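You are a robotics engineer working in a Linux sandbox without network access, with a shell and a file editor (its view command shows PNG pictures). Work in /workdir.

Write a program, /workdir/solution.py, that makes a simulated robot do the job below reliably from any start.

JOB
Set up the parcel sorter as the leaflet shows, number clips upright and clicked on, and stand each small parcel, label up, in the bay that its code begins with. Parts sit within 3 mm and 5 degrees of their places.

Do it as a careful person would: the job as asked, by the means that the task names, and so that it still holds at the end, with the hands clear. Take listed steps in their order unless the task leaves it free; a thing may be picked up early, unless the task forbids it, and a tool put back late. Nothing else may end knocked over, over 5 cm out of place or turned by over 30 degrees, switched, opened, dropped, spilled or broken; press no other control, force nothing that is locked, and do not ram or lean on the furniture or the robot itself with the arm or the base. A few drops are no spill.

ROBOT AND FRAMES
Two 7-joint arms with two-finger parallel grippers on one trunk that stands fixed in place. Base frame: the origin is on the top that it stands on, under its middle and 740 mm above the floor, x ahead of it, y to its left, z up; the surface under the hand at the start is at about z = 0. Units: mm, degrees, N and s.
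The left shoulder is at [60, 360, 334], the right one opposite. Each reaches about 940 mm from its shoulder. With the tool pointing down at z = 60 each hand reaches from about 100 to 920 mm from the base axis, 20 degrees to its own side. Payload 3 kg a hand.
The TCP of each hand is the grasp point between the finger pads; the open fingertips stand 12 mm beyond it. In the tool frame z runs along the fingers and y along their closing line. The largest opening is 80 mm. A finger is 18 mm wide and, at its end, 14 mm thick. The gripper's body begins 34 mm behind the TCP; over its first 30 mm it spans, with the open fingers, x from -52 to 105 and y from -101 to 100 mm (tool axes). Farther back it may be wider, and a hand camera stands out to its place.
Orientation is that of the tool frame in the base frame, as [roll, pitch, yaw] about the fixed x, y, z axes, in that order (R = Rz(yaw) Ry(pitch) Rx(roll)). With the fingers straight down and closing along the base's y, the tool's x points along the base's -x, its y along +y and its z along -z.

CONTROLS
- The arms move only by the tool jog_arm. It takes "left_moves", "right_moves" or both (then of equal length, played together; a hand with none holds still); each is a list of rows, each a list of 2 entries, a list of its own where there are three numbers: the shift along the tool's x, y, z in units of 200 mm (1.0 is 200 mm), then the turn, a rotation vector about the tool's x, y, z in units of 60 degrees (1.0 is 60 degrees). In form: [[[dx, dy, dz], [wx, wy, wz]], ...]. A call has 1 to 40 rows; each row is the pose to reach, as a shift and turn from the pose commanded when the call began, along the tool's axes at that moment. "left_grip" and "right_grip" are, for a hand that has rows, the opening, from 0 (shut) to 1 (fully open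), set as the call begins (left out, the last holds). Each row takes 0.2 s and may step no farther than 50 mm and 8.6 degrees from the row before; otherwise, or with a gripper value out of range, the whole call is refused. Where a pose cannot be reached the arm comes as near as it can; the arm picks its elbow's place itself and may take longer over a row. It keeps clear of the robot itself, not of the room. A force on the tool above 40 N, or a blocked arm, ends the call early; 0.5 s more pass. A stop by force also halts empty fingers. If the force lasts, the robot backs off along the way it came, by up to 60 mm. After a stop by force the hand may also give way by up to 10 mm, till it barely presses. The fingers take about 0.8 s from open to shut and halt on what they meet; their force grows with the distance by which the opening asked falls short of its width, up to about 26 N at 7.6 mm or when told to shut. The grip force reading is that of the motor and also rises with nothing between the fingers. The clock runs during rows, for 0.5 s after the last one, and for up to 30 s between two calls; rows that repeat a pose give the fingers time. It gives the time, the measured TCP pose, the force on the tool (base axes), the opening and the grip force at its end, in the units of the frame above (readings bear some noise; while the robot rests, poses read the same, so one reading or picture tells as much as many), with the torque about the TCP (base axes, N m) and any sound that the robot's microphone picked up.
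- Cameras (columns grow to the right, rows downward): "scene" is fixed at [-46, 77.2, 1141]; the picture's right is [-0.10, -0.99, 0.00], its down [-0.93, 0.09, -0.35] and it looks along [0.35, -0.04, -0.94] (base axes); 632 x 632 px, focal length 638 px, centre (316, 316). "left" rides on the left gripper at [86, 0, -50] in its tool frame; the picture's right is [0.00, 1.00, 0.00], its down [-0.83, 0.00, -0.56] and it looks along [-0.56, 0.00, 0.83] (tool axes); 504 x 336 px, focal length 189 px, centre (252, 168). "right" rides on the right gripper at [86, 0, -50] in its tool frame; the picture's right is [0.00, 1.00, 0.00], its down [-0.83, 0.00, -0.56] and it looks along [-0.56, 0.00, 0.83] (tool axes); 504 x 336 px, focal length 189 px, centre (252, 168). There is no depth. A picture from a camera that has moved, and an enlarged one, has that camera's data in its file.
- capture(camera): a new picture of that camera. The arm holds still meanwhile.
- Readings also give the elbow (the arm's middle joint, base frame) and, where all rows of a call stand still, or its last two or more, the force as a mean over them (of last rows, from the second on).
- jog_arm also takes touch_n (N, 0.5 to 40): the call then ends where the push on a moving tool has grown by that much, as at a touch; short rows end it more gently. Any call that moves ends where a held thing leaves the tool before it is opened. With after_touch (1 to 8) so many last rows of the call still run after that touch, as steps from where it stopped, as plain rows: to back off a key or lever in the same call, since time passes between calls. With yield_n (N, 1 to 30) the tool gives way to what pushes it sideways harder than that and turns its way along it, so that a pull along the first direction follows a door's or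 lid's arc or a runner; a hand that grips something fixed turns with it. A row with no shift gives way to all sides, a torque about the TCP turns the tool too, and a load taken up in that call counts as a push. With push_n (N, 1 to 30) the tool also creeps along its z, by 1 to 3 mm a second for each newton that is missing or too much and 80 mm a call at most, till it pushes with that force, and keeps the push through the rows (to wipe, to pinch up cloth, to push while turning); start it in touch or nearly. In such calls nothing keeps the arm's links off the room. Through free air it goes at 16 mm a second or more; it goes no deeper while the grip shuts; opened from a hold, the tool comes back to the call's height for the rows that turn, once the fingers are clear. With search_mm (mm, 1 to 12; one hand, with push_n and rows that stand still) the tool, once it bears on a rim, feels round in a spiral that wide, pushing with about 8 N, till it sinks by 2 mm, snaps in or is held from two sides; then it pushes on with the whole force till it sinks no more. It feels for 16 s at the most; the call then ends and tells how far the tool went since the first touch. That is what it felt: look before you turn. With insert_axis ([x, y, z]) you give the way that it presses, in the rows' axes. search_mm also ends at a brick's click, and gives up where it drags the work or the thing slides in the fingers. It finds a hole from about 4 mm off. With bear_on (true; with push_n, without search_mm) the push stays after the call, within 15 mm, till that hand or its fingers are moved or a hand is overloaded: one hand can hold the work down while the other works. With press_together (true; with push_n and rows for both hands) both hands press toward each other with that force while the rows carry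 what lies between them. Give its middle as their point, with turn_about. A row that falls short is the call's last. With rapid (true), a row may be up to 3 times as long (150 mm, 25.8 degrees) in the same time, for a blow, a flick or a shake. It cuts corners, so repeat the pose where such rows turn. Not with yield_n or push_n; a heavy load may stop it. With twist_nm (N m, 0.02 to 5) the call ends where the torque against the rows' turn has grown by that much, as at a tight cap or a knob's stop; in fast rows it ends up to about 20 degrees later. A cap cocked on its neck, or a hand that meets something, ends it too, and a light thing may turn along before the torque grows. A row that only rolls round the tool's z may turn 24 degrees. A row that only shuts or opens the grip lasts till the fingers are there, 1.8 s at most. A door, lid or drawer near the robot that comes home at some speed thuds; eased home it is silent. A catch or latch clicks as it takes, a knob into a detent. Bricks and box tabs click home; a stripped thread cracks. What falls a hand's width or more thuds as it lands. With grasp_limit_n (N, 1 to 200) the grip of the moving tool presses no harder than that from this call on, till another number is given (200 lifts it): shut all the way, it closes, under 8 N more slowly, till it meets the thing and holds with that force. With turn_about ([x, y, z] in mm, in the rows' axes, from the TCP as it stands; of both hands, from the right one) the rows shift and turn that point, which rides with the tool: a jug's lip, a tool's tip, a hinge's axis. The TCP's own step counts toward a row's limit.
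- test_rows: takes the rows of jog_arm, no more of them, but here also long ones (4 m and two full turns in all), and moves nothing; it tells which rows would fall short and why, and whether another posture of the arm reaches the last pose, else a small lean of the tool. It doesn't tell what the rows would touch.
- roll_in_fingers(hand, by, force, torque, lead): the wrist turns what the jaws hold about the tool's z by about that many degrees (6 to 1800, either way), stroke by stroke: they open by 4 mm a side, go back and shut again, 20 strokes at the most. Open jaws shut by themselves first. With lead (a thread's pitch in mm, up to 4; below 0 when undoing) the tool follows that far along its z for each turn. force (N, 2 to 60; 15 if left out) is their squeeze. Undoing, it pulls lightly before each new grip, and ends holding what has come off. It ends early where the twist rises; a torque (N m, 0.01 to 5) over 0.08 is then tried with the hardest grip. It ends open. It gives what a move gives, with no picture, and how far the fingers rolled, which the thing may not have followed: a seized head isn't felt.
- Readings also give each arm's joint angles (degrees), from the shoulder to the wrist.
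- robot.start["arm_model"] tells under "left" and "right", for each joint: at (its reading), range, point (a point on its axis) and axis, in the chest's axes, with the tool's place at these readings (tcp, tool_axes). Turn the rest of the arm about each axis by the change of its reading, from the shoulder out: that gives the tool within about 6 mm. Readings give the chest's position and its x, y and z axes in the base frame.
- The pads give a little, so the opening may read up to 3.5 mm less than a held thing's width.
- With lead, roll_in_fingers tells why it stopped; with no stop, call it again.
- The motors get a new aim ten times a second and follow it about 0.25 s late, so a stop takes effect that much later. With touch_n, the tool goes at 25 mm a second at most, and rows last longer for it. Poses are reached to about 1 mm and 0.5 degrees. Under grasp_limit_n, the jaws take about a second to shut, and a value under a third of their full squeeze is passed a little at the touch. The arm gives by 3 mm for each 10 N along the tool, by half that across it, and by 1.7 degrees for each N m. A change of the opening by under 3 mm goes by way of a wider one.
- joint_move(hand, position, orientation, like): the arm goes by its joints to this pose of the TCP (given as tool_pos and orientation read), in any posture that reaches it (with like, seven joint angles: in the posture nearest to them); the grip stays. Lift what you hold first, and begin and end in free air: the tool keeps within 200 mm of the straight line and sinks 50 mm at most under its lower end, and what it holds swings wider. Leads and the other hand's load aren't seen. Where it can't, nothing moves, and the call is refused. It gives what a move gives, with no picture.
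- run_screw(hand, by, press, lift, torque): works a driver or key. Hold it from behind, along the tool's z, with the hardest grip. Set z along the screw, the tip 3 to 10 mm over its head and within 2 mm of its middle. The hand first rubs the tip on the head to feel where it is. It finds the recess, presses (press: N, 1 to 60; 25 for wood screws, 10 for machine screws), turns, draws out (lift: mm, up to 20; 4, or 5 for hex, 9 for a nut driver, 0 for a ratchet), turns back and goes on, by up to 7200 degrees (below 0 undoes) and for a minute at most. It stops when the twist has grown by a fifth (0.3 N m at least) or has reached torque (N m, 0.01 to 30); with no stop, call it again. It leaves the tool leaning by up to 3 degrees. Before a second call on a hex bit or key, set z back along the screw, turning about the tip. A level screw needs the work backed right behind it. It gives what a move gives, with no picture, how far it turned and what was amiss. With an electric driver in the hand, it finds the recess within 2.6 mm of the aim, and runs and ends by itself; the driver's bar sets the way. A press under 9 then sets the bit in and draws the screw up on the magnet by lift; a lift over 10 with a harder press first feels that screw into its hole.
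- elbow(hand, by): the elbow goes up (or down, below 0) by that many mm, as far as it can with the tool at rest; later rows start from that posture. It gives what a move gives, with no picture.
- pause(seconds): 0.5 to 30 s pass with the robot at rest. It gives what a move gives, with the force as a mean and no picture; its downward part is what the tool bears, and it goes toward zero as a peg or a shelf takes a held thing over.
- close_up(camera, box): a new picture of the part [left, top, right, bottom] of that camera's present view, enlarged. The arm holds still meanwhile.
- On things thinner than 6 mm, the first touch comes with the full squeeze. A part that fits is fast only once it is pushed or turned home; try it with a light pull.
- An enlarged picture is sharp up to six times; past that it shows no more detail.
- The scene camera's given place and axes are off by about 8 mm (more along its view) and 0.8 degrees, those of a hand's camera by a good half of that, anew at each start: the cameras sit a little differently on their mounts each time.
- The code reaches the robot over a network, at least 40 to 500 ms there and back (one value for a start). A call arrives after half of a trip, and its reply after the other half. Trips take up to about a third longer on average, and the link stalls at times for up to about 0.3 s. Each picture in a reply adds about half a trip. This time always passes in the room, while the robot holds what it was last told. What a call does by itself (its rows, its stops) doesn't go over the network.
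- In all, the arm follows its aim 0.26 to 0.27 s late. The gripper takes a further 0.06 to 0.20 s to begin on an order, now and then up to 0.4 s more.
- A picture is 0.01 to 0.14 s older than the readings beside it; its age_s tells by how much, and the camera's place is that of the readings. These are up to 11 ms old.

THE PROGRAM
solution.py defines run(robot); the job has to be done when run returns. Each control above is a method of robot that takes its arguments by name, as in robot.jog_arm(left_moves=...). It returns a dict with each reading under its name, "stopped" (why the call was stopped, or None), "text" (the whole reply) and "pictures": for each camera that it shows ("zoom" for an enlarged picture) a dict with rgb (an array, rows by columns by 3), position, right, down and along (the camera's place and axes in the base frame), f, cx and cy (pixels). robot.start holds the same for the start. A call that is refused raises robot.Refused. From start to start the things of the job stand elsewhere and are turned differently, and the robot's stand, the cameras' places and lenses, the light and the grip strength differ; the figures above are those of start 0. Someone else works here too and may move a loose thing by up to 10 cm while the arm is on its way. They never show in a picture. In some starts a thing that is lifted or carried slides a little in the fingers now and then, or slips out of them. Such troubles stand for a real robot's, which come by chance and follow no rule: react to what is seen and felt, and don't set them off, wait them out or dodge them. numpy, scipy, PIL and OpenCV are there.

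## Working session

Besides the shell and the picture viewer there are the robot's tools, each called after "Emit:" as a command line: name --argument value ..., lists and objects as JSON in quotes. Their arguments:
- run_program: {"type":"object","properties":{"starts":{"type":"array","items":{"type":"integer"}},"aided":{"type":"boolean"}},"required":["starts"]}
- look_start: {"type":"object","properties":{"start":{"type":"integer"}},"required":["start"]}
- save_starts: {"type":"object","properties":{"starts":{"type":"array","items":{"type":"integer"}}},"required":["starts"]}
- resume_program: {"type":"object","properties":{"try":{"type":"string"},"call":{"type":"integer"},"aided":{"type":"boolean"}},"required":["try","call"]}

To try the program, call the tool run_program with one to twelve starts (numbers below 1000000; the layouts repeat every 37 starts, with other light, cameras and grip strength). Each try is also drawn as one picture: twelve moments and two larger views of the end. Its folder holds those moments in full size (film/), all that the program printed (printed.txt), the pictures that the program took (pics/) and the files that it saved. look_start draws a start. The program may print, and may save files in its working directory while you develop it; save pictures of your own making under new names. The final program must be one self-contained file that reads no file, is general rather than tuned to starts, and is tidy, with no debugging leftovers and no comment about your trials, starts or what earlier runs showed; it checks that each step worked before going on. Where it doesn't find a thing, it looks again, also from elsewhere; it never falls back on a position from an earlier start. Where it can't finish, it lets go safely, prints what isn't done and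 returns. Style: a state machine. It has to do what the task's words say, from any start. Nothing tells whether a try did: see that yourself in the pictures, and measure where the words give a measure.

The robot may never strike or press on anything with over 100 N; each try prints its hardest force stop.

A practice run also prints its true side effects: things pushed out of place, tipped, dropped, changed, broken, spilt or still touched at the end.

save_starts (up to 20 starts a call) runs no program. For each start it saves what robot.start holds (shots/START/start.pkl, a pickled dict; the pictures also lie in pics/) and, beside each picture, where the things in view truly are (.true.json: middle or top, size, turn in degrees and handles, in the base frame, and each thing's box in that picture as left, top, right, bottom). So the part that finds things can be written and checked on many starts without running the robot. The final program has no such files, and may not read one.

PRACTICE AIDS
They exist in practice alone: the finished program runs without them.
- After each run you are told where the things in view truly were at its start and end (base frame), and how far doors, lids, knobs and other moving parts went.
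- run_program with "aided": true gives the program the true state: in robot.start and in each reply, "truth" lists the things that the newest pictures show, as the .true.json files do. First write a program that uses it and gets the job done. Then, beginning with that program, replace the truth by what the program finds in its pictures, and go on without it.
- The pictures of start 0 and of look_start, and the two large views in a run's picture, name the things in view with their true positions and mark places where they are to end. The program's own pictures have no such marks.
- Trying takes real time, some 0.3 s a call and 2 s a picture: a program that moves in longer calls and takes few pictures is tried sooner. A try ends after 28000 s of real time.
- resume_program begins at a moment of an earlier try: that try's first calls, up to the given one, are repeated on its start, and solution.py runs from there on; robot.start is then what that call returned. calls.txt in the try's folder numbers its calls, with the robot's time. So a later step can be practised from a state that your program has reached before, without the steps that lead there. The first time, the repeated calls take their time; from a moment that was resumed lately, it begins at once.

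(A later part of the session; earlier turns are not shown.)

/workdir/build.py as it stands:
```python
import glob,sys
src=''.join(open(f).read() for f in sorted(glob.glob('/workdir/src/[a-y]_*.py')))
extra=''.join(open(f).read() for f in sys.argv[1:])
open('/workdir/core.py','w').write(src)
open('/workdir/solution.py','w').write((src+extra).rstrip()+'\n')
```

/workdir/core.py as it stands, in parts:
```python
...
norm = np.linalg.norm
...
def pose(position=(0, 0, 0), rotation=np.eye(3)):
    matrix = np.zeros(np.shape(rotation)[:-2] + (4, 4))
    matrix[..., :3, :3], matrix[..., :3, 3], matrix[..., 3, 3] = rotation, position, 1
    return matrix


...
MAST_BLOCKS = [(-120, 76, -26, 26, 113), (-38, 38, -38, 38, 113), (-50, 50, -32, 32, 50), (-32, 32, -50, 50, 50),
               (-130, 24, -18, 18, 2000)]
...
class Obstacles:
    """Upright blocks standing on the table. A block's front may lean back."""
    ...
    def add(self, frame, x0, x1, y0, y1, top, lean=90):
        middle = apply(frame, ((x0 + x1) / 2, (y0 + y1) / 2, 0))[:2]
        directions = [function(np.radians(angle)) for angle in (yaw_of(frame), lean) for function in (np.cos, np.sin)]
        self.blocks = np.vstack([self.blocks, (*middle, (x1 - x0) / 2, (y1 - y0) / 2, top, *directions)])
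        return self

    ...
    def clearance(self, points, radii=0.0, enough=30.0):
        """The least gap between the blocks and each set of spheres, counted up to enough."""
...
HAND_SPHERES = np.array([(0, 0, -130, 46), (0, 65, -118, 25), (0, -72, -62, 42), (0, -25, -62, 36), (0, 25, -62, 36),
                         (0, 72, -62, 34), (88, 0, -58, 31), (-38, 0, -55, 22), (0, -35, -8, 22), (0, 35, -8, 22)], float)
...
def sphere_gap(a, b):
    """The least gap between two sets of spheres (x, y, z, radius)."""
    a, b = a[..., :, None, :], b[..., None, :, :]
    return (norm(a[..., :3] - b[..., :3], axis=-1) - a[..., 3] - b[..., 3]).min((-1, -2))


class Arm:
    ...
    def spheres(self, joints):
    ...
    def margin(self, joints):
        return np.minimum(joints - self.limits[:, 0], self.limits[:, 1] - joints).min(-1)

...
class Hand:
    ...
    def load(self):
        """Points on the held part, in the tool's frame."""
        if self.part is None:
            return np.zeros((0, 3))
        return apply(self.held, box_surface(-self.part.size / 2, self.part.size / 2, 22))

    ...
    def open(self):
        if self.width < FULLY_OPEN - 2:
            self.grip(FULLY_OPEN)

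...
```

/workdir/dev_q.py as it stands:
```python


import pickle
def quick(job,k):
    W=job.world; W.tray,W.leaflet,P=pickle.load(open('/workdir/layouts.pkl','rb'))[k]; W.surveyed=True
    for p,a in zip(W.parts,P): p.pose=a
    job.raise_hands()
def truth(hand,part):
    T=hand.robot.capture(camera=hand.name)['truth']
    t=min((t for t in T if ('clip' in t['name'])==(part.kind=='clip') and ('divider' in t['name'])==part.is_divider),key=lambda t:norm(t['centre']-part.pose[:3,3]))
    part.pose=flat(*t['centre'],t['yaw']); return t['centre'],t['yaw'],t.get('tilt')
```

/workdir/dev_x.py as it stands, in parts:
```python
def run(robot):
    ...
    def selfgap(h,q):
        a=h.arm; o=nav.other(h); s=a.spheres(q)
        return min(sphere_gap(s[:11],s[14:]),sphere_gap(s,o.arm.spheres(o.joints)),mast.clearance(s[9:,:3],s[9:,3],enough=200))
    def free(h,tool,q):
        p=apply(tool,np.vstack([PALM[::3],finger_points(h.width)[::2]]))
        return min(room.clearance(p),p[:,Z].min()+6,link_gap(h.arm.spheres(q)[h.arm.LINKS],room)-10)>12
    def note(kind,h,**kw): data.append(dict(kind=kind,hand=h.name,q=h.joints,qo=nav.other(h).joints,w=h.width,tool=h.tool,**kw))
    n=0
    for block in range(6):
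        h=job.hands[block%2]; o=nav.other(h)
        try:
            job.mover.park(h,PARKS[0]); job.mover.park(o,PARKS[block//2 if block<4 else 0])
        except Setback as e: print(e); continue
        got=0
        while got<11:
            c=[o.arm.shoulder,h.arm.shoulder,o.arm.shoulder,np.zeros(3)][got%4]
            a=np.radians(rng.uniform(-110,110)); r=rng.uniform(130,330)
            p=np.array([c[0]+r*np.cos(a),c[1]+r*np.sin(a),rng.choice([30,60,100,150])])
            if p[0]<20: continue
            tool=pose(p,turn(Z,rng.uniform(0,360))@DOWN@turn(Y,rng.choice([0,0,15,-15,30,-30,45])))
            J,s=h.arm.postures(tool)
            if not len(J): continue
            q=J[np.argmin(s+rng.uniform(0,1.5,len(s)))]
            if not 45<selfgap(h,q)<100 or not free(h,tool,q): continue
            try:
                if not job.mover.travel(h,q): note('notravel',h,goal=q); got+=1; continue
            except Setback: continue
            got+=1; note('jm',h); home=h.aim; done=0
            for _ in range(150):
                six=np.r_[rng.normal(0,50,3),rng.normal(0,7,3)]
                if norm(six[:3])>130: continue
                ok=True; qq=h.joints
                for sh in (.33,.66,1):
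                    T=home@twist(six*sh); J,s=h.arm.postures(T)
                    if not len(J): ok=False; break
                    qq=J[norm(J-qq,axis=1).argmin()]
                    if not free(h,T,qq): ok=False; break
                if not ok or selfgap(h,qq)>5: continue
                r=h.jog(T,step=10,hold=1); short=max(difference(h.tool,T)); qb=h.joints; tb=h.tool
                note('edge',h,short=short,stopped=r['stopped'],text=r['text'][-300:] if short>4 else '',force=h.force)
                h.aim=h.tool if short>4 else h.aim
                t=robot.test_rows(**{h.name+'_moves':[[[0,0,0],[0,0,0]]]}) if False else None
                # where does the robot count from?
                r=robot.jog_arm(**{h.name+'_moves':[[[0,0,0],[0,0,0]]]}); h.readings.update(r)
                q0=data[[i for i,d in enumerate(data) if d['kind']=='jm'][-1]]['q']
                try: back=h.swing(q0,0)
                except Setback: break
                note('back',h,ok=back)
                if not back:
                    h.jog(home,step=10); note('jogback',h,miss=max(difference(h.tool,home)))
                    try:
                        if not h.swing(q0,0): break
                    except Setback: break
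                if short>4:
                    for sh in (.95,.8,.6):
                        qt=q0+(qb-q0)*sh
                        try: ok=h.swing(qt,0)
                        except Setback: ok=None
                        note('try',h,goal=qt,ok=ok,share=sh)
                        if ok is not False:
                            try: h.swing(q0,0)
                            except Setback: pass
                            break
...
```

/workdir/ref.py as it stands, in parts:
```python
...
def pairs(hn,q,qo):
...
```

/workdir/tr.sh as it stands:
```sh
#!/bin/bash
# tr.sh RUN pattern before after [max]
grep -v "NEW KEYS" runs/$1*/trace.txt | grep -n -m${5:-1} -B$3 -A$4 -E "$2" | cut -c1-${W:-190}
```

```bash
cd /workdir; cat > ed2.py <<'E'
from ref import *
def loadall(pat):
    return sum((pickle.load(open(f,'rb')) for p in pat for f in sorted(glob.glob('runs/%s*/edges.pkl'%p))),[])
if __name__=='__main__':
    data=loadall(sys.argv[1:])
    import collections; print(collections.Counter((d['kind'],d.get('ok'),d.get('share')) for d in data))
    for i,d in enumerate(data):
        if d['kind']=='edge' and d['short']>4:
            print(d['hand'][0],d['q'].astype(int),'%3.0f'%d['short'],pairs(d['hand'],d['q'],d['qo']),(d['stopped'] or '')[:30],[ (e['share'],e['ok']) for e in data[i+1:i+5] if e['kind']=='try'][-1:])
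    print([d['text'][-200:] for d in data if d['kind']=='edge' and d['short']>4][:2])
E
python ed2.py 029 | cut -c1-170
```

```text
Counter({('edge', None, None): 155, ('back', True, None): 148, ('jm', None, None): 66, ('try', True, 0.95): 40, ('back', False, None): 6, ('jogback', None, None): 6, ('tr
l [ -74  -18   69  163 -153  -25   43]  15 other elb11-elb12 301 | own wr20-sh6 12 | mast elb11 140 | z 126 [249. 367.]  [(0.95, True)]
l [ -52  -22   51  167 -145  -32   34]  19 other elb11-elb12 288 | own hand24-foot4 4 | mast elb11 136 | z 148 [233. 318.]  [(0.95, True)]
l [ 67  15   6 125  46  33  81]  42 other hand28-sh8 10 | own fore14-up10 168 | mast elb13 61 | z 183 [ 193. -217.]  [(0.95, True)]
l [ 70   7   6 134  41  22  91]  47 other hand28-sh8 18 | own fore14-up10 152 | mast fore15 40 | z 211 [ 191. -188.]  [(0.95, True)]
l [ 53  38  24 113   3   5 -50]  57 other hand24-foot3 32 | own fore14-up10 183 | mast elb11 50 | z 113 [ 203. -314.]  [(0.95, True)]
l [ 46  44  31 106   2  15 -53]  60 other hand24-foot3 31 | own fore14-up10 191 | mast elb11 84 | z 94 [ 205. -322.]  [(0.95, True)]
l [ 51  40  27 114   1   9 -48]  46 other hand24-foot3 34 | own fore14-up10 183 | mast elb11 62 | z 89 [ 189. -299.]  [(0.95, True)]
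l [ -20   17  -45  164  153    0 -128]  12 other sh6-up10 438 | own hand28-foot2 15 | mast sh6 194 | z 49 [ 51. 569.]  [(0.6, False)]
l [-111    9   42  168  121   -9  -98]  51 other up10-elb12 472 | own hand28-foot2 17 | mast foot0 200 | z 58 [ 57. 560.]  [(0.95, True)]
l [  74   22    3  119   25   54 -122]  29 other hand27-foot4 36 | own fore14-up10 176 | mast fore15 37 | z 125 [ 116. -173.]  [(0.95, True)]
l [  39   40   39   93   -8   83 -140]  36 other hand23-sh8 25 | own fore14-up10 204 | mast elb11 92 | z 167 [ 197. -195.]  [(0.95, True)]
l [  48   37   25   94    7   80 -151]  46 other hand23-sh8 30 | own fore14-up10 203 | mast elb11 66 | z 163 [ 189. -203.]  [(0.95, True)]
r [ 64  27   3 102  32  63  52]  50 other hand28-sh6 13 | own fore14-up10 196 | mast elb12 65 | z 192 [214. 245.]  [(0.95, True)]
r [ 70  20   3 108  11  64  55]  19 other hand23-sh6 5 | own fore14-up10 190 | mast elb13 65 | z 206 [187. 207.]  [(0.95, True)]
r [  60   27   12  102  -11   52 -175]  46 other hand24-sh6 24 | own fore14-up10 196 | mast elb12 73 | z 192 [273. 252.]  [(0.95, True)]
r [  25  -27   37  173   79   39 -131]  62 other fore18-up10 282 | own fore15-sh8 29 | mast fing31 73 | z 153 [198. -88.]  [(0.95, True)]
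r [ 49  31  28 102 -21  59  90]  27 other wr21-sh6 16 | own fore14-up10 196 | mast elb12 75 | z 171 [240. 241.]  [(0.95, True)]
l [  38   68   57   67  -55   80 -100]  18 other fore17-sh8 53 | own fore14-up10 216 | mast elb11 149 | z 113 [ 302. -322.]  [(0.6, True)]
l [ 40  81  69  55 -61  67 -66]  19 other fore17-sh8 51 | own fore14-up10 216 | mast elb12 141 | z 108 [ 285. -409.]  [(0.6, False)]
l [ 77  36  -4 100  -5  48  85]  29 other wr20-sh8 21 | own fore14-up10 198 | mast elb11 26 | z 108 [ 253. -258.]  [(0.95, True)]
l [  39   47   44   89  -36   68 -148]  20 other hand23-sh8 25 | own fore14-up10 207 | mast elb11 108 | z 148 [ 253. -276.]  [(0.95, True)]
l [  46   41   31   85  -21   69 -177]  38 other hand23-sh8 27 | own fore14-up10 209 | mast elb11 76 | z 184 [ 277. -278.]  [(0.95, True)]
l [120  20 -19 158 122 -11 118]   4 other fore15-up10 193 | own fore18-foot4 98 | mast fore17 -31 | z 52 [154. 119.]  [(0.95, True)]
l [ 46  66  43  64 -48  69  -4]  40 other fore17-sh8 46 | own fore14-up10 216 | mast elb11 115 | z 77 [ 311. -347.]  []
r [ 85   9  -5 133 -46  30  83]  43 other wr20-up10 4 | own fore14-up10 155 | mast fore18 -4 | z 185 [180. 175.]  [(0.95, True)]
r [ 162    6  -87  161 -163  -19  114]  42 other fore15-up10 213 | own wr20-sh6 14 | mast fore17 15 | z 104 [  92. -169.]  [(0.95, True)]
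r [ 163    7  -94  160 -163  -15  108]  27 other fore15-up10 209 | own wr20-sh6 20 | mast fore15 26 | z 105 [ 127. -143.]  [(0.95, True)]
r [  57   17   19  120  -22   57 -161]   9 other wr20-up10 16 | own fore14-up10 175 | mast fore18 35 | z 174 [222. 150.]  [(0.95, True)]
r [-117   11  100  163  148   -5  -93]  18 other sh6-up10 453 | own wr20-sh8 13 | mast foot0 200 | z 93 [ 296. -439.]  [(0.95, True)]
r [-51   1  47 174  97 -10 -23]  39 other elb12-elb11 407 | own fore15-sh8 8 | mast foot0 200 | z 83 [ 252. -494.]  [(0.95, True)]
r [-118   11   94  164  149  -20 -103]  50 other sh6-up10 451 | own wr20-sh8 10 | mast foot0 200 | z 101 [ 216. -463.]  [(0.95, True)]
l [ 77  35   0 111   9  21 -58]  37 other wr20-sh8 9 | own fore14-up10 186 | mast elb11 30 | z 83 [ 196. -286.]  [(0.95, True)]
l [ 49  36  27 103 -19  43 -33]  18 other wr20-sh8 23 | own fore14-up10 195 | mast elb11 59 | z 128 [ 231. -273.]  [(0.95, True)]
l [ 79  32  -3 112   3  28 -47]   6 other wr20-sh8 14 | own fore14-up10 184 | mast elb11 38 | z 86 [ 213. -254.]  [(0.95, True)]
l [  30   13   26  141  163  -32 -145]  60 other fore18-sh8 230 | own hand28-foot4 118 | mast hand24 90 | z 123 [250. 139.]  [(0.95, True)]
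l [  33   56   55   80  -62   79 -172]  29 other fore17-sh8 49 | own fore14-up10 212 | mast elb11 143 | z 165 [ 339. -292.]  [(0.95, True)]
l [  39   62   50   67  -48   75 -178]  39 other fore17-sh8 48 | own fore14-up10 216 | mast elb11 134 | z 143 [ 324. -331.]  [(0.8, False)]
l [  69  -12  -13  167 -164  -26   72]  18 other fore18-up10 278 | own hand24-foot4 -6 | mast fore18 70 | z 147 [105. 197.]  [(0.95, True)]
l [  59   -3  -28  166 -146  -23   40]  33 other elb11-elb12 367 | own hand24-foot4 15 | mast hand27 107 | z 124 [158. 192.]  [(0.95, True)]
l [  58   -2  -27  169 -134  -24   22]  16 other elb11-elb12 366 | own hand24-foot4 19 | mast hand27 81 | z 127 [135. 173.]  [(0.95, True)]
l [ 58  17  15 120  35  41  63]  44 other hand28-sh8 15 | own fore14-up10 175 | mast elb13 80 | z 194 [ 184. -224.]  [(0.95, True)]
l [ 58  13  16 120  29  53  76]  28 other hand28-sh8 18 | own fore14-up10 174 | mast elb13 65 | z 222 [ 151. -196.]  [(0.95, True)]
l [ 57  17  17 120  31  49  76]  59 other hand28-sh8 17 | own fore14-up10 175 | mast elb13 80 | z 191 [ 162. -204.]  [(0.95, True)]
r [  62   23   16  116   18   51 -125]   5 other hand24-foot4 8 | own fore14-up10 179 | mast fore16 49 | z 147 [126. 201.]  [(0.95, True)]
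r [ 60  13  16 130  51  28 101]  16 other hand28-sh6 9 | own fore14-up10 160 | mast elb13 52 | z 179 [161. 203.]  [(0.95, True)]
["3]\nleft joints allow a turn about the tool's z of: [260.0, -30.0]\nchest position: [0.0, 0.0, 334.0]\nchest axes: [[1.0, 0.0, 0.0], [0.0, 1.0, 0.0], [0.0, 0.0, 1.0]]\n
```

```bash
cd /workdir; python - <<'E'
s=open('/workdir/dev_x.py').read()
s=s.replace("if short>4:\n                    for sh","if False:\n                    for sh").replace("selfgap(h,qq)>5","selfgap(h,qq)>-12").replace("range(6)","range(12)").replace("PARKS[block//2 if block<4 else 0]","PARKS[(0,1,2,0,1,0)[block//2]]")
s=s.replace("                r=robot.jog_arm(**{h.name+'_moves':[[[0,0,0],[0,0,0]]]}); h.readings.update(r)\n","").replace("[30,60,100,150]","[15,30,50,80,120,170]").replace("done==3","done==4")
s=s.replace("if norm(six[:3])>130: continue","six[3:]*=1.5\n                if norm(six[:3])>130: continue").replace("range(150)","range(250)")
open('/workdir/dev_x.py','w').write(s)
E
python build.py dev_q.py dev_x.py
```

```text
(no output)
```

Emit:
run_program --starts '[114,116,120]' --aided true

```text
start 114: the program ran to its end; ended at 2628 s after 1121 calls; force stops 8, the hardest at 56 N; side effects: none; picture: runs/030_start114/film.png
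truly, at the start (base frame, mm): short divider middle [296.0, 502.0, 22.0], turned 0.0 degrees; short divider middle [296.0, 464.0, 22.0], turned 0.0 degrees; short divider middle [296.0, 426.0, 22.0], turned 0.0 degrees; short divider middle [296.0, 388.0, 22.0], turned 0.0 degrees; long divider middle [466.0, 155.0, 22.0], turned -90.0 degrees; small parcel middle [352.0, -227.0, 31.0], turned 132.0 degrees; small parcel middle [174.0, -220.0, 36.0], turned 38.0 degrees; small parcel middle [175.0, 107.0, 28.0], turned -162.0 degrees; small parcel middle [349.0, -84.0, 34.0], turned -167.0 degrees; small parcel middle [548.0, -275.0, 29.0], turned 123.0 degrees; number clip middle [402.0, 363.0, 10.0], turned -65.0 degrees; number clip middle [664.0, 396.0, 10.0], turned -145.0 degrees; number clip middle [560.0, 481.0, 10.0], turned -60.0 degrees; number clip middle [163.0, 200.0, 10.0], turned -104.0 degrees; number clip middle [435.0, 434.0, 10.0], turned 154.0 degrees; number clip middle [422.0, 275.0, 10.0], turned 13.0 degrees
truly, at the end (base frame, mm): short divider middle [296.0, 502.0, 22.0], turned 0.0 degrees; short divider middle [296.0, 464.0, 22.0], turned 0.0 degrees; short divider middle [296.0, 426.0, 22.0], turned 0.0 degrees; short divider middle [296.0, 388.0, 22.0], turned 0.0 degrees; long divider middle [466.0, 155.0, 22.0], turned -90.0 degrees; small parcel middle [366.0, -222.0, 31.0], turned 131.0 degrees; small parcel middle [154.0, 99.0, 28.0], turned -156.0 degrees; small parcel middle [353.0, -80.0, 34.0], turned -167.0 degrees; number clip middle [402.0, 363.0, 10.0], turned -65.0 degrees; number clip middle [664.0, 396.0, 10.0], turned -145.0 degrees; number clip middle [560.0, 481.0, 10.0], turned -60.0 degrees; number clip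 middle [160.0, 200.0, 10.0], turned -103.0 degrees; number clip middle [435.0, 434.0, 10.0], turned 154.0 degrees; number clip middle [422.0, 275.0, 10.0], turned 13.0 degrees; steel roller middle [257.0, 620.0, 24.0], turned 0.0 degrees; brake roller middle [313.0, 620.0, 24.0], turned 0.0 degrees
3 738 168

start 116: the program ran to its end; ended at 2798 s after 1131 calls; force stops 7, the hardest at 66 N; side effects: none; picture: runs/030_start116/film.png
truly, at the start (base frame, mm): short divider middle [296.0, 2.0, 22.0], turned 0.0 degrees; short divider middle [296.0, -36.0, 22.0], turned 0.0 degrees; short divider middle [296.0, -74.0, 22.0], turned 0.0 degrees; short divider middle [296.0, -112.0, 22.0], turned 0.0 degrees; long divider middle [466.0, -345.0, 22.0], turned -90.0 degrees; small parcel middle [269.0, -853.0, 31.0], turned 87.0 degrees; small parcel middle [530.0, -702.0, 36.0], turned -16.0 degrees; small parcel middle [86.0, -563.0, 28.0], turned -141.0 degrees; small parcel middle [397.0, -683.0, 34.0], turned 18.0 degrees; small parcel middle [326.0, -575.0, 29.0], turned 41.0 degrees; small parcel middle [30.0, -705.0, 38.0], turned 145.0 degrees; number clip middle [584.0, -86.0, 10.0], turned -124.0 degrees; number clip middle [437.0, 152.0, 10.0], turned -10.0 degrees; number clip middle [421.0, -124.0, 10.0], turned -31.0 degrees; number clip middle [526.0, -103.0, 10.0], turned 70.0 degrees; number clip middle [427.0, -366.0, 10.0], turned 111.0 degrees
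truly, at the end (base frame, mm): short divider middle [294.0, 3.0, 22.0], turned 0.0 degrees; short divider middle [296.0, -36.0, 22.0], turned 0.0 degrees; short divider middle [314.0, -74.0, 22.0], turned 0.0 degrees; short divider middle [322.0, -112.0, 22.0], turned 0.0 degrees; long divider middle [466.0, -345.0, 22.0], turned -90.0 degrees; small parcel middle [269.0, -853.0, 31.0], turned 87.0 degrees; small parcel middle [530.0, -702.0, 36.0], turned -16.0 degrees; small parcel middle [86.0, -563.0, 28.0], turned -141.0 degrees; small parcel middle [397.0, -683.0, 34.0], turned 18.0 degrees; small parcel middle [326.0, -575.0, 29.0], turned 41.0 degrees; small parcel middle [30.0, -705.0, 38.0], turned 145.0 degrees; number clip middle [584.0, -86.0, 10.0], turned -124.0 degrees; number clip middle [437.0, 152.0, 10.0], turned -10.0 degrees; number clip middle [421.0, -124.0, 10.0], turned -31.0 degrees; number clip middle [526.0, -103.0, 10.0], turned 70.0 degrees; number clip middle [427.0, -366.0, 10.0], turned 111.0 degrees
5 766 177

start 120: the program ran to its end; ended at 1722 s after 738 calls; force stops 11, the hardest at 54 N; side effects: none; picture: runs/030_start120/film.png
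truly, at the start (base frame, mm): short divider middle [296.0, 502.0, 22.0], turned 0.0 degrees; short divider middle [296.0, 464.0, 22.0], turned 0.0 degrees; short divider middle [296.0, 426.0, 22.0], turned 0.0 degrees; short divider middle [296.0, 388.0, 22.0], turned 0.0 degrees; long divider middle [466.0, 155.0, 22.0], turned -90.0 degrees; small parcel middle [128.0, 76.0, 31.0], turned -104.0 degrees; small parcel middle [509.0, -140.0, 36.0], turned 82.0 degrees; small parcel middle [184.0, -57.0, 28.0], turned -48.0 degrees; small parcel middle [390.0, -96.0, 34.0], turned 152.0 degrees; small parcel middle [314.0, -237.0, 29.0], turned -141.0 degrees; small parcel middle [181.0, -264.0, 38.0], turned 114.0 degrees; number clip middle [428.0, 220.0, 10.0], turned 178.0 degrees; number clip middle [470.0, 597.0, 10.0], turned 110.0 degrees; number clip middle [141.0, 245.0, 10.0], turned -143.0 degrees; number clip middle [413.0, 436.0, 10.0], turned -161.0 degrees; number clip middle [535.0, 540.0, 10.0], turned -172.0 degrees
truly, at the end (base frame, mm): short divider middle [296.0, 502.0, 22.0], turned 0.0 degrees; short divider middle [296.0, 464.0, 22.0], turned 0.0 degrees; short divider middle [296.0, 426.0, 22.0], turned 0.0 degrees; short divider middle [296.0, 388.0, 22.0], turned 0.0 degrees; long divider middle [466.0, 155.0, 22.0], turned -90.0 degrees; small parcel middle [128.0, 76.0, 31.0], turned -104.0 degrees; small parcel middle [525.0, -167.0, 36.0], turned 97.0 degrees; small parcel middle [195.0, -38.0, 28.0], turned -42.0 degrees; small parcel middle [390.0, -96.0, 34.0], turned 152.0 degrees; number clip middle [428.0, 220.0, 10.0], turned 178.0 degrees; number clip middle [470.0, 597.0, 10.0], turned 110.0 degrees; number clip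 middle [141.0, 245.0, 10.0], turned -143.0 degrees; number clip middle [413.0, 436.0, 10.0], turned -161.0 degrees; number clip middle [535.0, 540.0, 10.0], turned -172.0 degrees; number clip middle [471.0, 393.0, 10.0], turned 105.0 degrees; sorter leaflet middle [630.0, 155.0, 133.0], turned -90.0 degrees
the right arm did not get where it was sent
the right arm did not get where it was sent
the right arm did not get where it was sent
the right arm did not get where it was sent
9 522 129
```

```bash
cd /workdir; cat > fit.py <<'E'
from ed2 import *
import collections
data=loadall(['029','030'])
arm=H['left'].arm
def oth(h): return 'left' if h=='right' else 'right'
E=[d for d in data if d['kind']=='edge']
stop=[d for d in E if d['stopped']]
edge=[d for d in E if d['short']>6 and not d['stopped'] and H[d['hand']].arm.margin(d['q'])>2.5]
free=[d for d in data if d['kind'] in('jm',) or d['kind']=='edge' and not d['stopped']]
if __name__=='__main__':
    print(len(E),len(stop),len(edge),len(free))
    for d in stop: print(d['hand'][0],d['q'].astype(int),pairs(d['hand'],d['q'],d['qo']),d['stopped'][:45],d['force'].round())
    G=collections.defaultdict(list)
    for d in edge:
        p=[x.split() for x in pairs(d['hand'],d['q'],d['qo']).split('|')[:3]]
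        b=min(p,key=lambda x:float(x[2])+(20 if x[0]=='mast' else -15 if x[0]=='other' else 0)); G[b[0],b[1]].append(float(b[2]))
    for k in sorted(G): print(k,len(G[k]),np.percentile(G[k],(0,25,50,75,100)).round())
E
python fit.py | cut -c1-180
```

```text
973 5 416 1384
r [ 46  63  40  60 -26  81  61] other fore18-sh6 27 | own fore14-up10 216 | mast elb12 111 | z 119 [286. 318.] stopped in row 3 (right hand): the arm was bl [ 1. -1.  0.]
r [  56   29   15  129  -22    7 -171] other hand24-foot3 76 | own fore14-up10 160 | mast fore18 43 | z 65 [198. 197.] stopped in row 8 (right hand): the force on t [2. 1. 0.]
l [   2   12  -59  165 -131   -7    8] other sh6-up10 408 | own hand24-foot2 38 | mast sh6 189 | z 56 [206. 512.] stopped in row 5 (left hand): the arm was blo [0. 1. 1.]
r [ -20    2  -28  167 -136  -12  -89] other sh8-sh6 463 | own fore18-sh6 56 | mast sh8 195 | z 87 [ 248. -445.] stopped in row 7 (right hand): the arm was bl [-1. -0. -0.]
r [ 47  39  30 113  23  -6 108] other fore18-sh6 12 | own fore14-up10 183 | mast elb12 69 | z 142 [254. 321.] stopped in row 12 (left hand): the arm was bl [ 1.  0. -1.]
('mast', 'elb13') 8 [-72. -56. -42. -30. -17.]
('mast', 'fore14') 2 [-50. -49. -48. -48. -47.]
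('mast', 'fore15') 2 [-37. -34. -32. -29. -26.]
('mast', 'fore16') 1 [-26. -26. -26. -26. -26.]
('mast', 'hand27') 1 [-15. -15. -15. -15. -15.]
('mast', 'wr20') 1 [-35. -35. -35. -35. -35.]
('other', 'fore15-up10') 1 [23. 23. 23. 23. 23.]
('other', 'fore17-sh8') 14 [30. 39. 46. 49. 59.]
('other', 'fore17-up10') 1 [27. 27. 27. 27. 27.]
('other', 'fore18-sh6') 40 [-1. 14. 19. 21. 31.]
('other', 'fore18-up10') 8 [ 6.  7.  8. 10. 14.]
('other', 'fore18-up9') 5 [16. 23. 24. 26. 32.]
('other', 'hand23-sh6') 5 [ 0.  5.  7. 10. 11.]
('other', 'hand23-sh8') 10 [11. 20. 25. 27. 30.]
('other', 'hand24-foot2') 7 [28. 30. 31. 32. 34.]
('other', 'hand24-foot3') 15 [26. 29. 31. 32. 41.]
('other', 'hand24-foot4') 12 [-5.  9. 16. 20. 30.]
('other', 'hand24-sh6') 6 [ 5. 12. 30. 36. 41.]
('other', 'hand24-sh8') 14 [ 3. 10. 18. 22. 29.]
('other', 'hand27-foot2') 1 [37. 37. 37. 37. 37.]
('other', 'hand27-foot3') 5 [37. 38. 39. 39. 45.]
('other', 'hand27-foot4') 4 [ 8. 22. 32. 36. 37.]
('other', 'hand28-foot2') 1 [27. 27. 27. 27. 27.]
('other', 'hand28-foot3') 2 [26. 30. 34. 38. 42.]
('other', 'hand28-foot4') 14 [-8. -4. -0.  4. 39.]
('other', 'hand28-foot5') 1 [10. 10. 10. 10. 10.]
('other', 'hand28-sh6') 7 [ 5. 10. 10. 12. 13.]
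('other', 'hand28-sh8') 13 [-5. -2.  8. 15. 18.]
('other', 'wr20-sh6') 44 [-4. 11. 16. 20. 26.]
('other', 'wr20-sh8') 63 [ 0. 12. 19. 23. 43.]
('other', 'wr20-up10') 15 [-2.  4.  6. 14. 25.]
('other', 'wr20-up9') 8 [14. 17. 23. 23. 26.]
('other', 'wr21-sh6') 9 [11. 16. 20. 21. 30.]
('other', 'wr21-sh8') 8 [19. 22. 24. 26. 28.]
('own', 'hand24-foot2') 8 [12. 18. 23. 24. 25.]
('own', 'hand24-foot3') 11 [17. 21. 26. 27. 30.]
('own', 'hand24-foot4') 6 [-3. 11. 14. 18. 26.]
('own', 'hand27-foot2') 3 [18. 20. 21. 22. 24.]
('own', 'hand27-foot3') 2 [37. 38. 38. 39. 40.]
('own', 'hand27-foot4') 4 [-1. -0. 18. 36. 38.]
('own', 'hand28-foot2') 4 [15. 16. 23. 30. 31.]
('own', 'hand28-foot3') 3 [12. 16. 20. 22. 23.]
('own', 'wr20-sh6') 19 [ 9. 10. 11. 14. 56.]
('own', 'wr20-sh8') 8 [ 7. 10. 12. 13. 15.]
```

```bash
cd /workdir; cat > fit2.py <<'E'
from fit import *
m=Obstacles()
for b in MAST_BLOCKS: m.add(pose(),*b)
def mastgap(d): s=H[d['hand']].arm.spheres(d['q']); return m.clearance(s[9:,:3],s[9:,3],enough=200)
edge=[d for d in edge if mastgap(d)>-5]
def frames(h,q):
    a=H[h].arm; return np.array([pose(a.shoulder*(1,1,0)),*a.frames(q)])
def pack(ds): return np.array([frames(d['hand'],d['q']) for d in ds]),np.array([frames(oth(d['hand']),d['qo']) for d in ds])
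A,B=pack(edge+free); ne=len(edge)
def gaps(S,link,mg,A,B,grad=False,temp=1.5):
    ca=np.einsum('nsij,sj->nsi',A[:,link,:3,:3],S[:,:3])+A[:,link,:3,3]; cb=np.einsum('nsij,sj->nsi',B[:,link,:3,:3],S[:,:3])+B[:,link,:3,3]
    mov=np.flatnonzero(link>=3); n=len(S)
    c=np.concatenate([ca,cb],1); r=np.r_[S[:,3],S[:,3]]
    d=ca[:,mov,None]-c[:,None]; dist=norm(d,axis=-1)+1e-9
    g=dist-S[mov,3][:,None]-r-np.r_[np.full(n,mg[0]),np.full(n,mg[1])]
    ok=np.ones(g.shape[1:],bool); ok[:,:n]=(link[mov,None]>=4)&(link[None]<=2)
    g=np.where(ok,g,1e4); G=g.min((1,2))
    if not grad: return G,g,mov
    return G,g,mov,d/dist[...,None]
def fit(S0,link,steps=500,reg=2e-3,idx=None):
    S=S0.copy(); mg=np.array([10.,18.]); v=np.zeros(S.size+2); w2=v.copy(); n=len(S)
    keep=np.flatnonzero((gaps(S,link,mg,A,B)[0]<30)|(np.arange(len(A))<ne))
    if idx is not None: keep=np.setdiff1d(keep,idx)
    a,b=A[keep],B[keep]; ise=keep<ne
    for t in range(steps):
        G,g,mov,u=gaps(S,link,mg,a,b,True)
        res=np.where(ise,G,np.minimum(G,0)*.5); dl=res/(1+(res/8)**2)**.75
        w=np.exp(-(g-G[:,None,None])/max(.5,5*(1-t/steps*1.3))); w*=(dl/w.sum((1,2)))[:,None,None]
        gc=np.zeros((len(a),2*n,3)); wu=w[...,None]*u; gc[:,mov]+=wu.sum(2); gc-=wu.sum(1)
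        gS=np.zeros_like(S); gS[:,:3]=np.einsum('nsij,nsi->sj',a[:,link,:3,:3],gc[:,:n])+np.einsum('nsij,nsi->sj',b[:,link,:3,:3],gc[:,n:])
        ws=w.sum(0); gS[mov,3]-=ws.sum(1); gS[:,3]-=ws.sum(0)[:n]+ws.sum(0)[n:]
        gr=np.r_[(gS+reg*(S-S0)*(10,10,10,20)).ravel(),-ws[:,:n].sum(),-ws[:,n:].sum()]
        v=.85*v+.15*gr; w2=.99*w2+.01*gr**2; st=(1.2*(1-t/steps)+.03)*v/np.sqrt(w2/(1-.99**(t+1))+1e-1)
        S-=st[:-2].reshape(S.shape); mg-=st[-2:]
    return S,mg
base=[[(-75, 0, 45, 78), (0, 0, 30, 72), (0, 0, 85, 68), (0, 0, 140, 64), (0, 0, 195, 63), (0, 0, 255, 59)],[(0, -75, 0, 58), (0, 0, 0, 58), (0, 75, 0, 56)],[(0, 0, 115, 57), (0, 0, 200, 58)],[(0, -58, 0, 55), (0, 58, 0, 55), (-75, 0, 85, 60)],[(0, 0, -215, 56), (0, -50, -120, 48), (0, 50, -120, 48), (0, -52, 0, 50), (0, 72, 0, 59)],[(0, 0, 0, 52), (-88, 0, -30, 53), (-88, 0, 25, 49)],list(HAND_SPHERES)]
if __name__=='__main__':
    link=np.array([k for k,b in enumerate(base) for _ in b]); S0=np.array(sum(base,[]),float)
    G=gaps(S0,link,(10,18),A,B)[0]; print('before',np.percentile(G[:ne],(2,10,25,50,75,90,98)),G[ne:].min())
    hold=np.arange(0,ne,4)
    S,mg=fit(S0,link,300,idx=hold); G=gaps(S,link,mg,A,B)[0]; print('held out',np.percentile(G[hold],(2,10,25,50,75,90,98)))
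    S,mg=fit(S0,link,400); G,g,mov=gaps(S,link,mg,A,B); print('after',np.percentile(G[:ne],(2,10,25,50,75,90,98)),G[ne:].min(),mg)
    cnt=np.zeros(len(S),int)
    for x in g[:ne]: i,j=np.unravel_index(x.argmin(),x.shape); cnt[mov[i]]+=1; cnt[j%len(S)]+=1
    for i in range(len(S)): print(names[i],i,S0[i].astype(int),S[i].round().astype(int),cnt[i])
    pickle.dump((S,mg),open('S.pkl','wb'))
E
time python fit2.py
```

```text
Traceback (most recent call last):
  File "/workdir/fit2.py", line 39, in <module>
    G=gaps(S0,link,(10,18),A,B)[0]; print('before',np.percentile(G[:ne],(2,10,25,50,75,90,98)),G[ne:].min())
      ~~~~^^^^^^^^^^^^^^^^^^^^^
  File "/workdir/fit2.py", line 11, in gaps
    ca=np.einsum('nsij,sj->nsi',A[:,link,:3,:3],S[:,:3])+A[:,link,:3,3]; cb=np.einsum('nsij,sj->nsi',B[:,link,:3,:3],S[:,:3])+B[:,link,:3,3]
       ~~~~~~~~~~~~~~~~~~~~~~~~~~~~~~~~~~~~~~~~~~~~~~~~~^~~~~~~~~~~~~~~
ValueError: operands could not be broadcast together with shapes (1783,32,3) (32,1783,3) 

real	0m1.241s
user	0m1.354s
sys	0m0.096s
```

```bash
cd /workdir; sed -i 's/A\[:,link,:3,3\]/A[:,link][...,:3,3]/; s/B\[:,link,:3,3\]/B[:,link][...,:3,3]/' fit2.py; time python fit2.py
```

```text
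before [-21.6  -12.93  -6.2    1.42   8.59  16.49  28.94] -39.10485433006431
held out [-6.17 -2.36 -0.74  0.56  3.3   6.79 13.36]
after [-3.76 -1.78 -0.69  0.45  1.48  2.99  5.18] -11.477745167519483 [-3.77 16.23]
foot 0 [-75   0  45  78] [-68 -14  47  86] 2
foot 1 [ 0  0 30 72] [-4 12 32 79] 2
foot 2 [ 0  0 85 68] [24 16 99 60] 21
foot 3 [  0   0 140  64] [ 14  -8 105  70] 32
foot 4 [  0   0 195  63] [-17  17 190  52] 4
foot 5 [  0   0 255  59] [ -7  -2 257  56] 0
sh 6 [  0 -75   0  58] [-14 -82  18  56] 112
sh 7 [ 0  0  0 58] [ 0  0  0 58] 0
sh 8 [ 0 75  0 56] [-14  78  16  54] 118
up 9 [  0   0 115  57] [ 19  -3 111  77] 26
up 10 [  0   0 200  58] [  7  -2 223  51] 81
elb 11 [  0 -58   0  55] [  0 -58   0  55] 0
elb 12 [ 0 58  0 55] [ 0 58  0 55] 0
elb 13 [-75   0  85  60] [-75   0  85  60] 0
fore 14 [   0    0 -215   56] [ -11    0 -366  130] 68
fore 15 [   0  -50 -120   48] [  -5  -45 -123   44] 0
fore 16 [   0   50 -120   48] [   0   35 -126   40] 0
fore 17 [  0 -52   0  50] [ -3 -78   3  57] 62
fore 18 [ 0 72  0 59] [-3 77  1 54] 61
wr 19 [ 0  0  0 52] [ 0  0  0 52] 0
wr 20 [-88   0 -30  53] [-85  -3 -51  44] 59
wr 21 [-88   0  25  49] [-92  -3  -6  45] 42
hand 22 [   0    0 -130   46] [   1  -49 -107   48] 18
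hand 23 [   0   65 -118   25] [  -4   81 -112   22] 10
hand 24 [  0 -72 -62  42] [ -1 -78 -48  32] 32
hand 25 [  0 -25 -62  36] [  0 -25 -62  36] 0
hand 26 [  0  25 -62  36] [  0  25 -62  36] 0
hand 27 [  0  72 -62  34] [ -1  90 -41  21] 14
hand 28 [ 88   0 -58  31] [ 95   0 -66  22] 26
hand 29 [-38   0 -55  22] [-42  -1 -49  25] 2
fing 30 [  0 -35  -8  22] [  4 -44  -4  21] 4
fing 31 [ 0 35 -8 22] [ 2 36 -7 24] 2
real	1m59.365s
user	1m50.966s
sys	0m8.378s
```

```bash
cd /workdir; sed -i 's/ok\[:,:n\]=(link\[mov,None\]>=4)&(link\[None\]<=2)/ok[:,:n]=(mov[:,None]>=17)\&(link[None]<=2)/' fit2.py; cat >> fit2.py <<'E'
    for k in np.argsort(-np.abs(G[:ne]))[:22]:
        d=edge[k]; i,j=np.unravel_index(g[k].argmin(),g[k].shape); print('%.0f'%G[k],d['hand'][0],d['q'].astype(int),d['qo'][:2].astype(int),names[mov[i]],mov[i],'own' if j<len(S) else 'other',j%len(S),'short %.0f mast %.0f'%(d['short'],mastgap(d)),d['tool'][:3,3].round())
E
time python fit2.py
```

```text
before [-21.6  -12.93  -6.2    1.42   8.59  16.49  28.94] -39.10485433006431
held out [-5.9  -2.31 -1.    0.9   3.41  7.05 12.56]
after [-4.25 -2.23 -1.01  0.42  2.09  4.53  8.78] -18.252182696086777 [7.25 9.09]
foot 0 [-75   0  45  78] [-73  -5  45  81] 1
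foot 1 [ 0  0 30 72] [-8  4 31 74] 2
foot 2 [ 0  0 85 68] [ 36  24 107  51] 39
foot 3 [  0   0 140  64] [ 13  -7 111  72] 61
foot 4 [  0   0 195  63] [-11   2 195  54] 4
foot 5 [  0   0 255  59] [ -8   0 253  56] 1
sh 6 [  0 -75   0  58] [-12 -81  17  57] 122
sh 7 [ 0  0  0 58] [ -7 -31 -15  65] 2
sh 8 [ 0 75  0 56] [-13  78  15  55] 125
up 9 [  0   0 115  57] [ 15  -3 106  77] 26
up 10 [  0   0 200  58] [ -3  -2 209  46] 16
elb 11 [  0 -58   0  55] [  0 -58   0  55] 0
elb 12 [ 0 58  0 55] [ 0 58  0 55] 0
elb 13 [-75   0  85  60] [-75   0  85  60] 0
fore 14 [   0    0 -215   56] [   0    0 -215   56] 0
fore 15 [   0  -50 -120   48] [   0  -50 -120   48] 0
fore 16 [   0   50 -120   48] [   0   50 -120   48] 0
fore 17 [  0 -52   0  50] [ -7 -83   8  55] 59
fore 18 [ 0 72  0 59] [-3 87 10 49] 52
wr 19 [ 0  0  0 52] [ 0  0  0 52] 0
wr 20 [-88   0 -30  53] [-86  -2 -45  52] 89
wr 21 [-88   0  25  49] [-92  -2  -3  52] 43
hand 22 [   0    0 -130   46] [   1  -50 -108   52] 22
hand 23 [   0   65 -118   25] [  -5   79 -111   29] 11
hand 24 [  0 -72 -62  42] [  1 -78 -47  33] 54
hand 25 [  0 -25 -62  36] [  0 -25 -62  36] 0
hand 26 [  0  25 -62  36] [  0  25 -62  36] 0
hand 27 [  0  72 -62  34] [ -1  84 -44  31] 26
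hand 28 [ 88   0 -58  31] [ 98   0 -69  26] 32
hand 29 [-38   0 -55  22] [-41   6 -46  28] 4
fing 30 [  0 -35  -8  22] [  5 -39  -5  28] 5
fing 31 [ 0 35 -8 22] [ 6 36 -6 25] 2
57 l [  10   -7   21  168 -119  -10  -84] [-59 -45] wr 20 own 6 short 31 mast 59 [221. 145. 119.]
18 r [ 40  12 -37 167 150   3  21] [-60 -45] wr 20 own 6 short 34 mast 181 [ 247. -427.   44.]
15 r [ -95    7   49  166 -146   -4  -63] [-96 -45] wr 20 own 8 short 16 mast 200 [ 257. -445.   72.]
15 r [   9    8  -68  164 -159   -6 -154] [-14 -44] wr 20 own 6 short 25 mast 200 [ 168. -530.   72.]
13 r [  39   10  -83  164 -147  -12  -69] [-14 -45] wr 20 own 6 short 31 mast 200 [ 222. -484.   82.]
11 r [  33   12  -80  164 -150  -12  -79] [-14 -45] wr 20 own 6 short 24 mast 200 [ 200. -490.   80.]
10 l [-156    5   80  164  151   -4 -120] [-60 -45] wr 20 own 6 short 13 mast 200 [ 93. 586.  79.]
9 l [  58   -2  -27  169 -134  -24   22] [-59 -44] hand 24 own 3 short 16 mast 81 [135. 172. 127.]
-9 r [ 56 -11 -16 168 158 -21 -47] [-60 -45] hand 24 own 2 short 15 mast 126 [ 219. -286.  128.]
9 l [ 80  20   0 130  -3  25  72] [-60 -44] hand 24 other 2 short 49 mast 1 [ 149. -179.  104.]
9 r [  76   53   -5   90  -16   -7 -157] [-60 -45] hand 24 other 2 short 37 mast 3 [275. 406.  96.]
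8 l [-139   21   61  160  137  -26 -116] [-60 -45] hand 28 own 2 short 37 mast 200 [ 60. 539.  74.]
8 r [ 80  23  -6 111 -10  47  89] [-96 -45] fore 18 other 9 short 36 mast 50 [249. 227. 176.]
7 r [64 53  5 69 16 98 31] [-59 -45] fore 18 other 6 short 46 mast 49 [218. 228. 119.]
7 l [ 50  18  22 119  35  65  30] [-60 -45] hand 22 other 8 short 50 mast 78 [ 122. -167.  198.]
7 r [  75   29    0  111    2   50 -174] [-59 -45] wr 20 other 6 short 30 mast 53 [210. 202. 106.]
7 l [ -53   20   57  167 -132  -14 -160] [-59 -45] wr 20 own 6 short 55 mast 80 [194. 180. 107.]
7 l [  79   21   -4  120    9   33 -133] [-60 -45] hand 23 other 8 short 68 mast 41 [ 204. -224.  150.]
-6 l [-160   20   45  170 -126   -3 -187] [-59 -45] hand 27 own 2 short 29 mast 200 [138. 546.  64.]
6 l [ 103  -12  -75  166 -149    0  -59] [-59 -45] wr 20 own 8 short 35 mast 79 [228. 167. 101.]
-6 l [ 73  28   3 119 -11  13  25] [-60 -44] hand 24 other 2 short 32 mast 43 [ 202. -275.  128.]
-6 l [  60   30   20  118  -36   26 -164] [-96 -45] wr 20 other 9 short 51 mast 44 [ 158. -246.  101.]
real	1m54.247s
user	1m45.912s
sys	0m8.348s
```

```bash
cd /workdir; cat > t.py <<'E'
from fit2 import *
S,mg=pickle.load(open('S.pkl','rb')); link=np.array([k for k,b in enumerate(base) for _ in b])
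ds=[d for d in E if d['q'][3]>158]
a,b=pack(ds); G=gaps(S,link,mg,a,b)[0]
rows=[]
for d,g in zip(ds,G):
    A_=H[d['hand']].arm; s=A_.spheres(d['q']); f=sphere_gap(s[15:16],s[:11]),sphere_gap(s[16:17],s[:11])
    rows.append((min(f),'%.0f %.0f'%f,d['hand'][0],d['q'].astype(int),'G%.0f short %.0f'%(g,d['short']),'marg %.0f'%A_.margin(d['q']),'STOP' if d['stopped'] else ''))
print(len(rows))
for r in sorted(rows,key=lambda r:r[0]):
    if r[-1] or (float(r[4].split()[0][1:])>8 and float(r[4].split()[2])>4 and float(r[5][5:])>2) or r[0]<12: print(*r[1:])
for q,h in (((101,14,-64,165,-125,-15,74),'left'),((-50,6,54,169,57,12,37),'right')):
    s=H[h].arm.spheres(np.array(q,float)); print(sphere_gap(s[15:16],s[:11]),sphere_gap(s[16:17],s[:11]))
E
python t.py; grep -c "" runs/030_start114/calls.txt; grep -h -i "force on\|blocked" runs/030*/calls.txt | head -5 | cut -c1-200;  W=210 ./tr.sh 024_start129 "force on the tool" 12 6
```

```text
269
75 -17 l [-60 -52  90 173  92  45 -44] G-9 short 58 marg 0 
77 -15 l [   9  -78   97  173   85   77 -160] G-11 short 1 marg 0 
78 -13 l [-62 -43  76 173  89  48 -55] G-6 short 50 marg 0 
80 -6 l [  2  11 -72 173  59  15 -93] G-3 short 1 marg 0 
-6 75 r [-118  -17   95  173   59   14   -4] G3 short 2 marg 0 
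91 -2 l [ 64  71 -60 173  83  66 -87] G-9 short 85 marg 0 
-1 90 r [  11   39  -96  170   79   49 -157] G-18 short 0 marg 3 
-1 92 r [-163  -94  104  171   71   93  -90] G-6 short 1 marg 1 
1 95 r [-73   0  57 173 111 -13 -72] G-0 short 23 marg 0 
1 94 r [-71 -41  90 170  78  41  48] G0 short 1 marg 4 
1 69 r [-74 -23  88 173  50  56 -22] G16 short 1 marg 0 
3 75 r [ 23 -49  74 173  61  35 -73] G11 short 2 marg 0 
4 72 r [-61 -46  76 173  57  28  55] G14 short 1 marg 0 
8 100 r [-51   1  47 174  97 -10 -23] G9 short 39 marg -0 
11 77 r [-47 -37  65 173  60  40  56] G23 short 1 marg 0 
12 103 r [-64   3  48 173  92 -13 -46] G13 short 22 marg 0 
44 129 l [   2   12  -59  165 -131   -7    8] G12 short 50 marg 9 STOP
106 50 r [  39   10  -83  164 -147  -12  -69] G13 short 31 marg 10 
104 51 r [  33   12  -80  164 -150  -12  -79] G11 short 24 marg 9 
105 53 l [-156    5   80  164  151   -4 -120] G10 short 13 marg 8 
57 146 l [  58   -2  -27  169 -134  -24   22] G9 short 16 marg 5 
107 60 r [   9    8  -68  164 -159   -6 -154] G15 short 25 marg 5 
150 64 r [ -20    2  -28  167 -136  -12  -89] G48 short 42 marg 7 STOP
79 146 l [  10   -7   21  168 -119  -10  -84] G57 short 31 marg 6 
110 79 r [ -95    7   49  166 -146   -4  -63] G15 short 16 marg 8 
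91 111 r [ 40  12 -37 167 150   3  21] G18 short 34 marg 7 
115 158 r [ 60  12  14 163  30  39  27] G61 short 31 marg 11 
38.92950982880802 127.30854959694685
43.66876434311075 107.06664969563789
1054
1147-held_pose right P[-1.4  0.  28. ][180.   14.9 180. ] -> P[-1.  -0.2 27.8][ 179.6   14.8 -179.9] cpu0.1
1148-    truth small parcel [521.0, -536.0, 28.0] 169.0 0 err [ 0.8 -0.5 -0.3] TRUE slide [-0.4 -0.5 -0.6] seen [ 0.3  0.  -0.2  0.4  0.1  0.2]
1149-  #888 t1531 jog_a r [ 514.9 -534.3  153.3] w 47.2 F [-0.3  1.3 -0.5] M [-1  1  1]    
1150-take T(parcel 3 right grasp P[ 6.   0.  27.5][180. -15. 180.] cost 7.2 pick 2.0 open 66 put 5.2 open 56 goal P[ 346.7 -349.9   33.3][ -0.   0. -90.]) -> None cpu0.2
1151-  #889 t1537 joint r [ 346.6 -355.8  153.1] w 47.2 F [ 0.1 -0.3 -0.7] M [ 1  1 -4]    [-44 -32  48 171  56  48  44]
1152-  #890 pic177 close_up
1153-held_pose right P[-1.  -0.2 27.8][ 179.6   14.8 -179.9] -> P[-1.8 -0.2 27.6][ 179.5   14.8 -179.9] cpu0.1
1154-    truth small parcel [346.0, -350.0, 126.0] -90.0 0 err [ 0.5 -0.4  0. ] TRUE slide [-0.1 -0.6 -0.3] seen [-0.7  0.1 -0.3  0.1 -0.1 -0. ]
1155-  #891 t1539 jog_a r [ 346.5 -355.9  153. ] w 47.2 F [ 0.  -0.1 -0.9] M [ 3 -2  0]    
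1156-  #892 t1543 jog_a r [ 346.8 -356.1   65.9] w 47.2 F [0.9 0.6 0.4] M [1 0 3] {'touch_n': 3}   
1157-  #893 t1545 jog_a r [ 347.  -355.9   63.5] w 47.2 F [ 1.  -0.6 -0.4] M [0 1 3]    
1158-  #894 t1546 jog_a r [ 346.8 -355.7   61.2] w 47.2 F [-0.5 -0.3 -1.1] M [ 1 -4  1]    
1159:  #895 t1548 jog_a r [ 346.8 -356.5   60.3] w 47.2 F [ 0.8  0.  -0.9] M [ 9  5 -1]  stopped in row 3 (right hand): the force on the tool passed its limit at 40 N (the readings are from after the  [-50   4 
1160-  #896 t1550 jog_a r [ 347.1 -357.3   59.2] w 47.9 F [-0.8  0.4 -1.2] M [ 1 -6 -3]    
1161-  #897 t1551 jog_a r [ 347.9 -357.1   58. ] w 47.6 F [ 1.  -1.2  1.3] M [-5  3  2]  stopped in row 3 (right hand): the force on the tool passed its limit at 40 N (the readings are from after the  [-50   6 
1162-  #898 t1553 jog_a r [ 348.2 -357.6   58.2] w 47.5 F [-0.3 -0.7  2.1] M [ 0 -1  1]  stopped in row 3 (right hand): the force on the tool passed its limit at 40 N (the readings are from after the  [-50   6 
1163-  #899 t1555 jog_a r [ 348.4 -357.8   58.4] w 47.5 F [ 0.6 -0.3  2.7] M [-4 -3  1]  stopped in row 3 (right hand): the force on the tool passed its limit at 40 N (the readings are from after the  [-50   6 
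1164-  #900 t1556 jog_a r [ 348.2 -357.    61.6] w 47.5 F [ 0.1  0.7 -0.2] M [ 0 -2  0]    
1165-  #901 t1558 jog_a r [ 348.8 -357.2   59.4] w 47.5 F [-0.3 -1.2 -0.8] M [-2  0 -1]    
```

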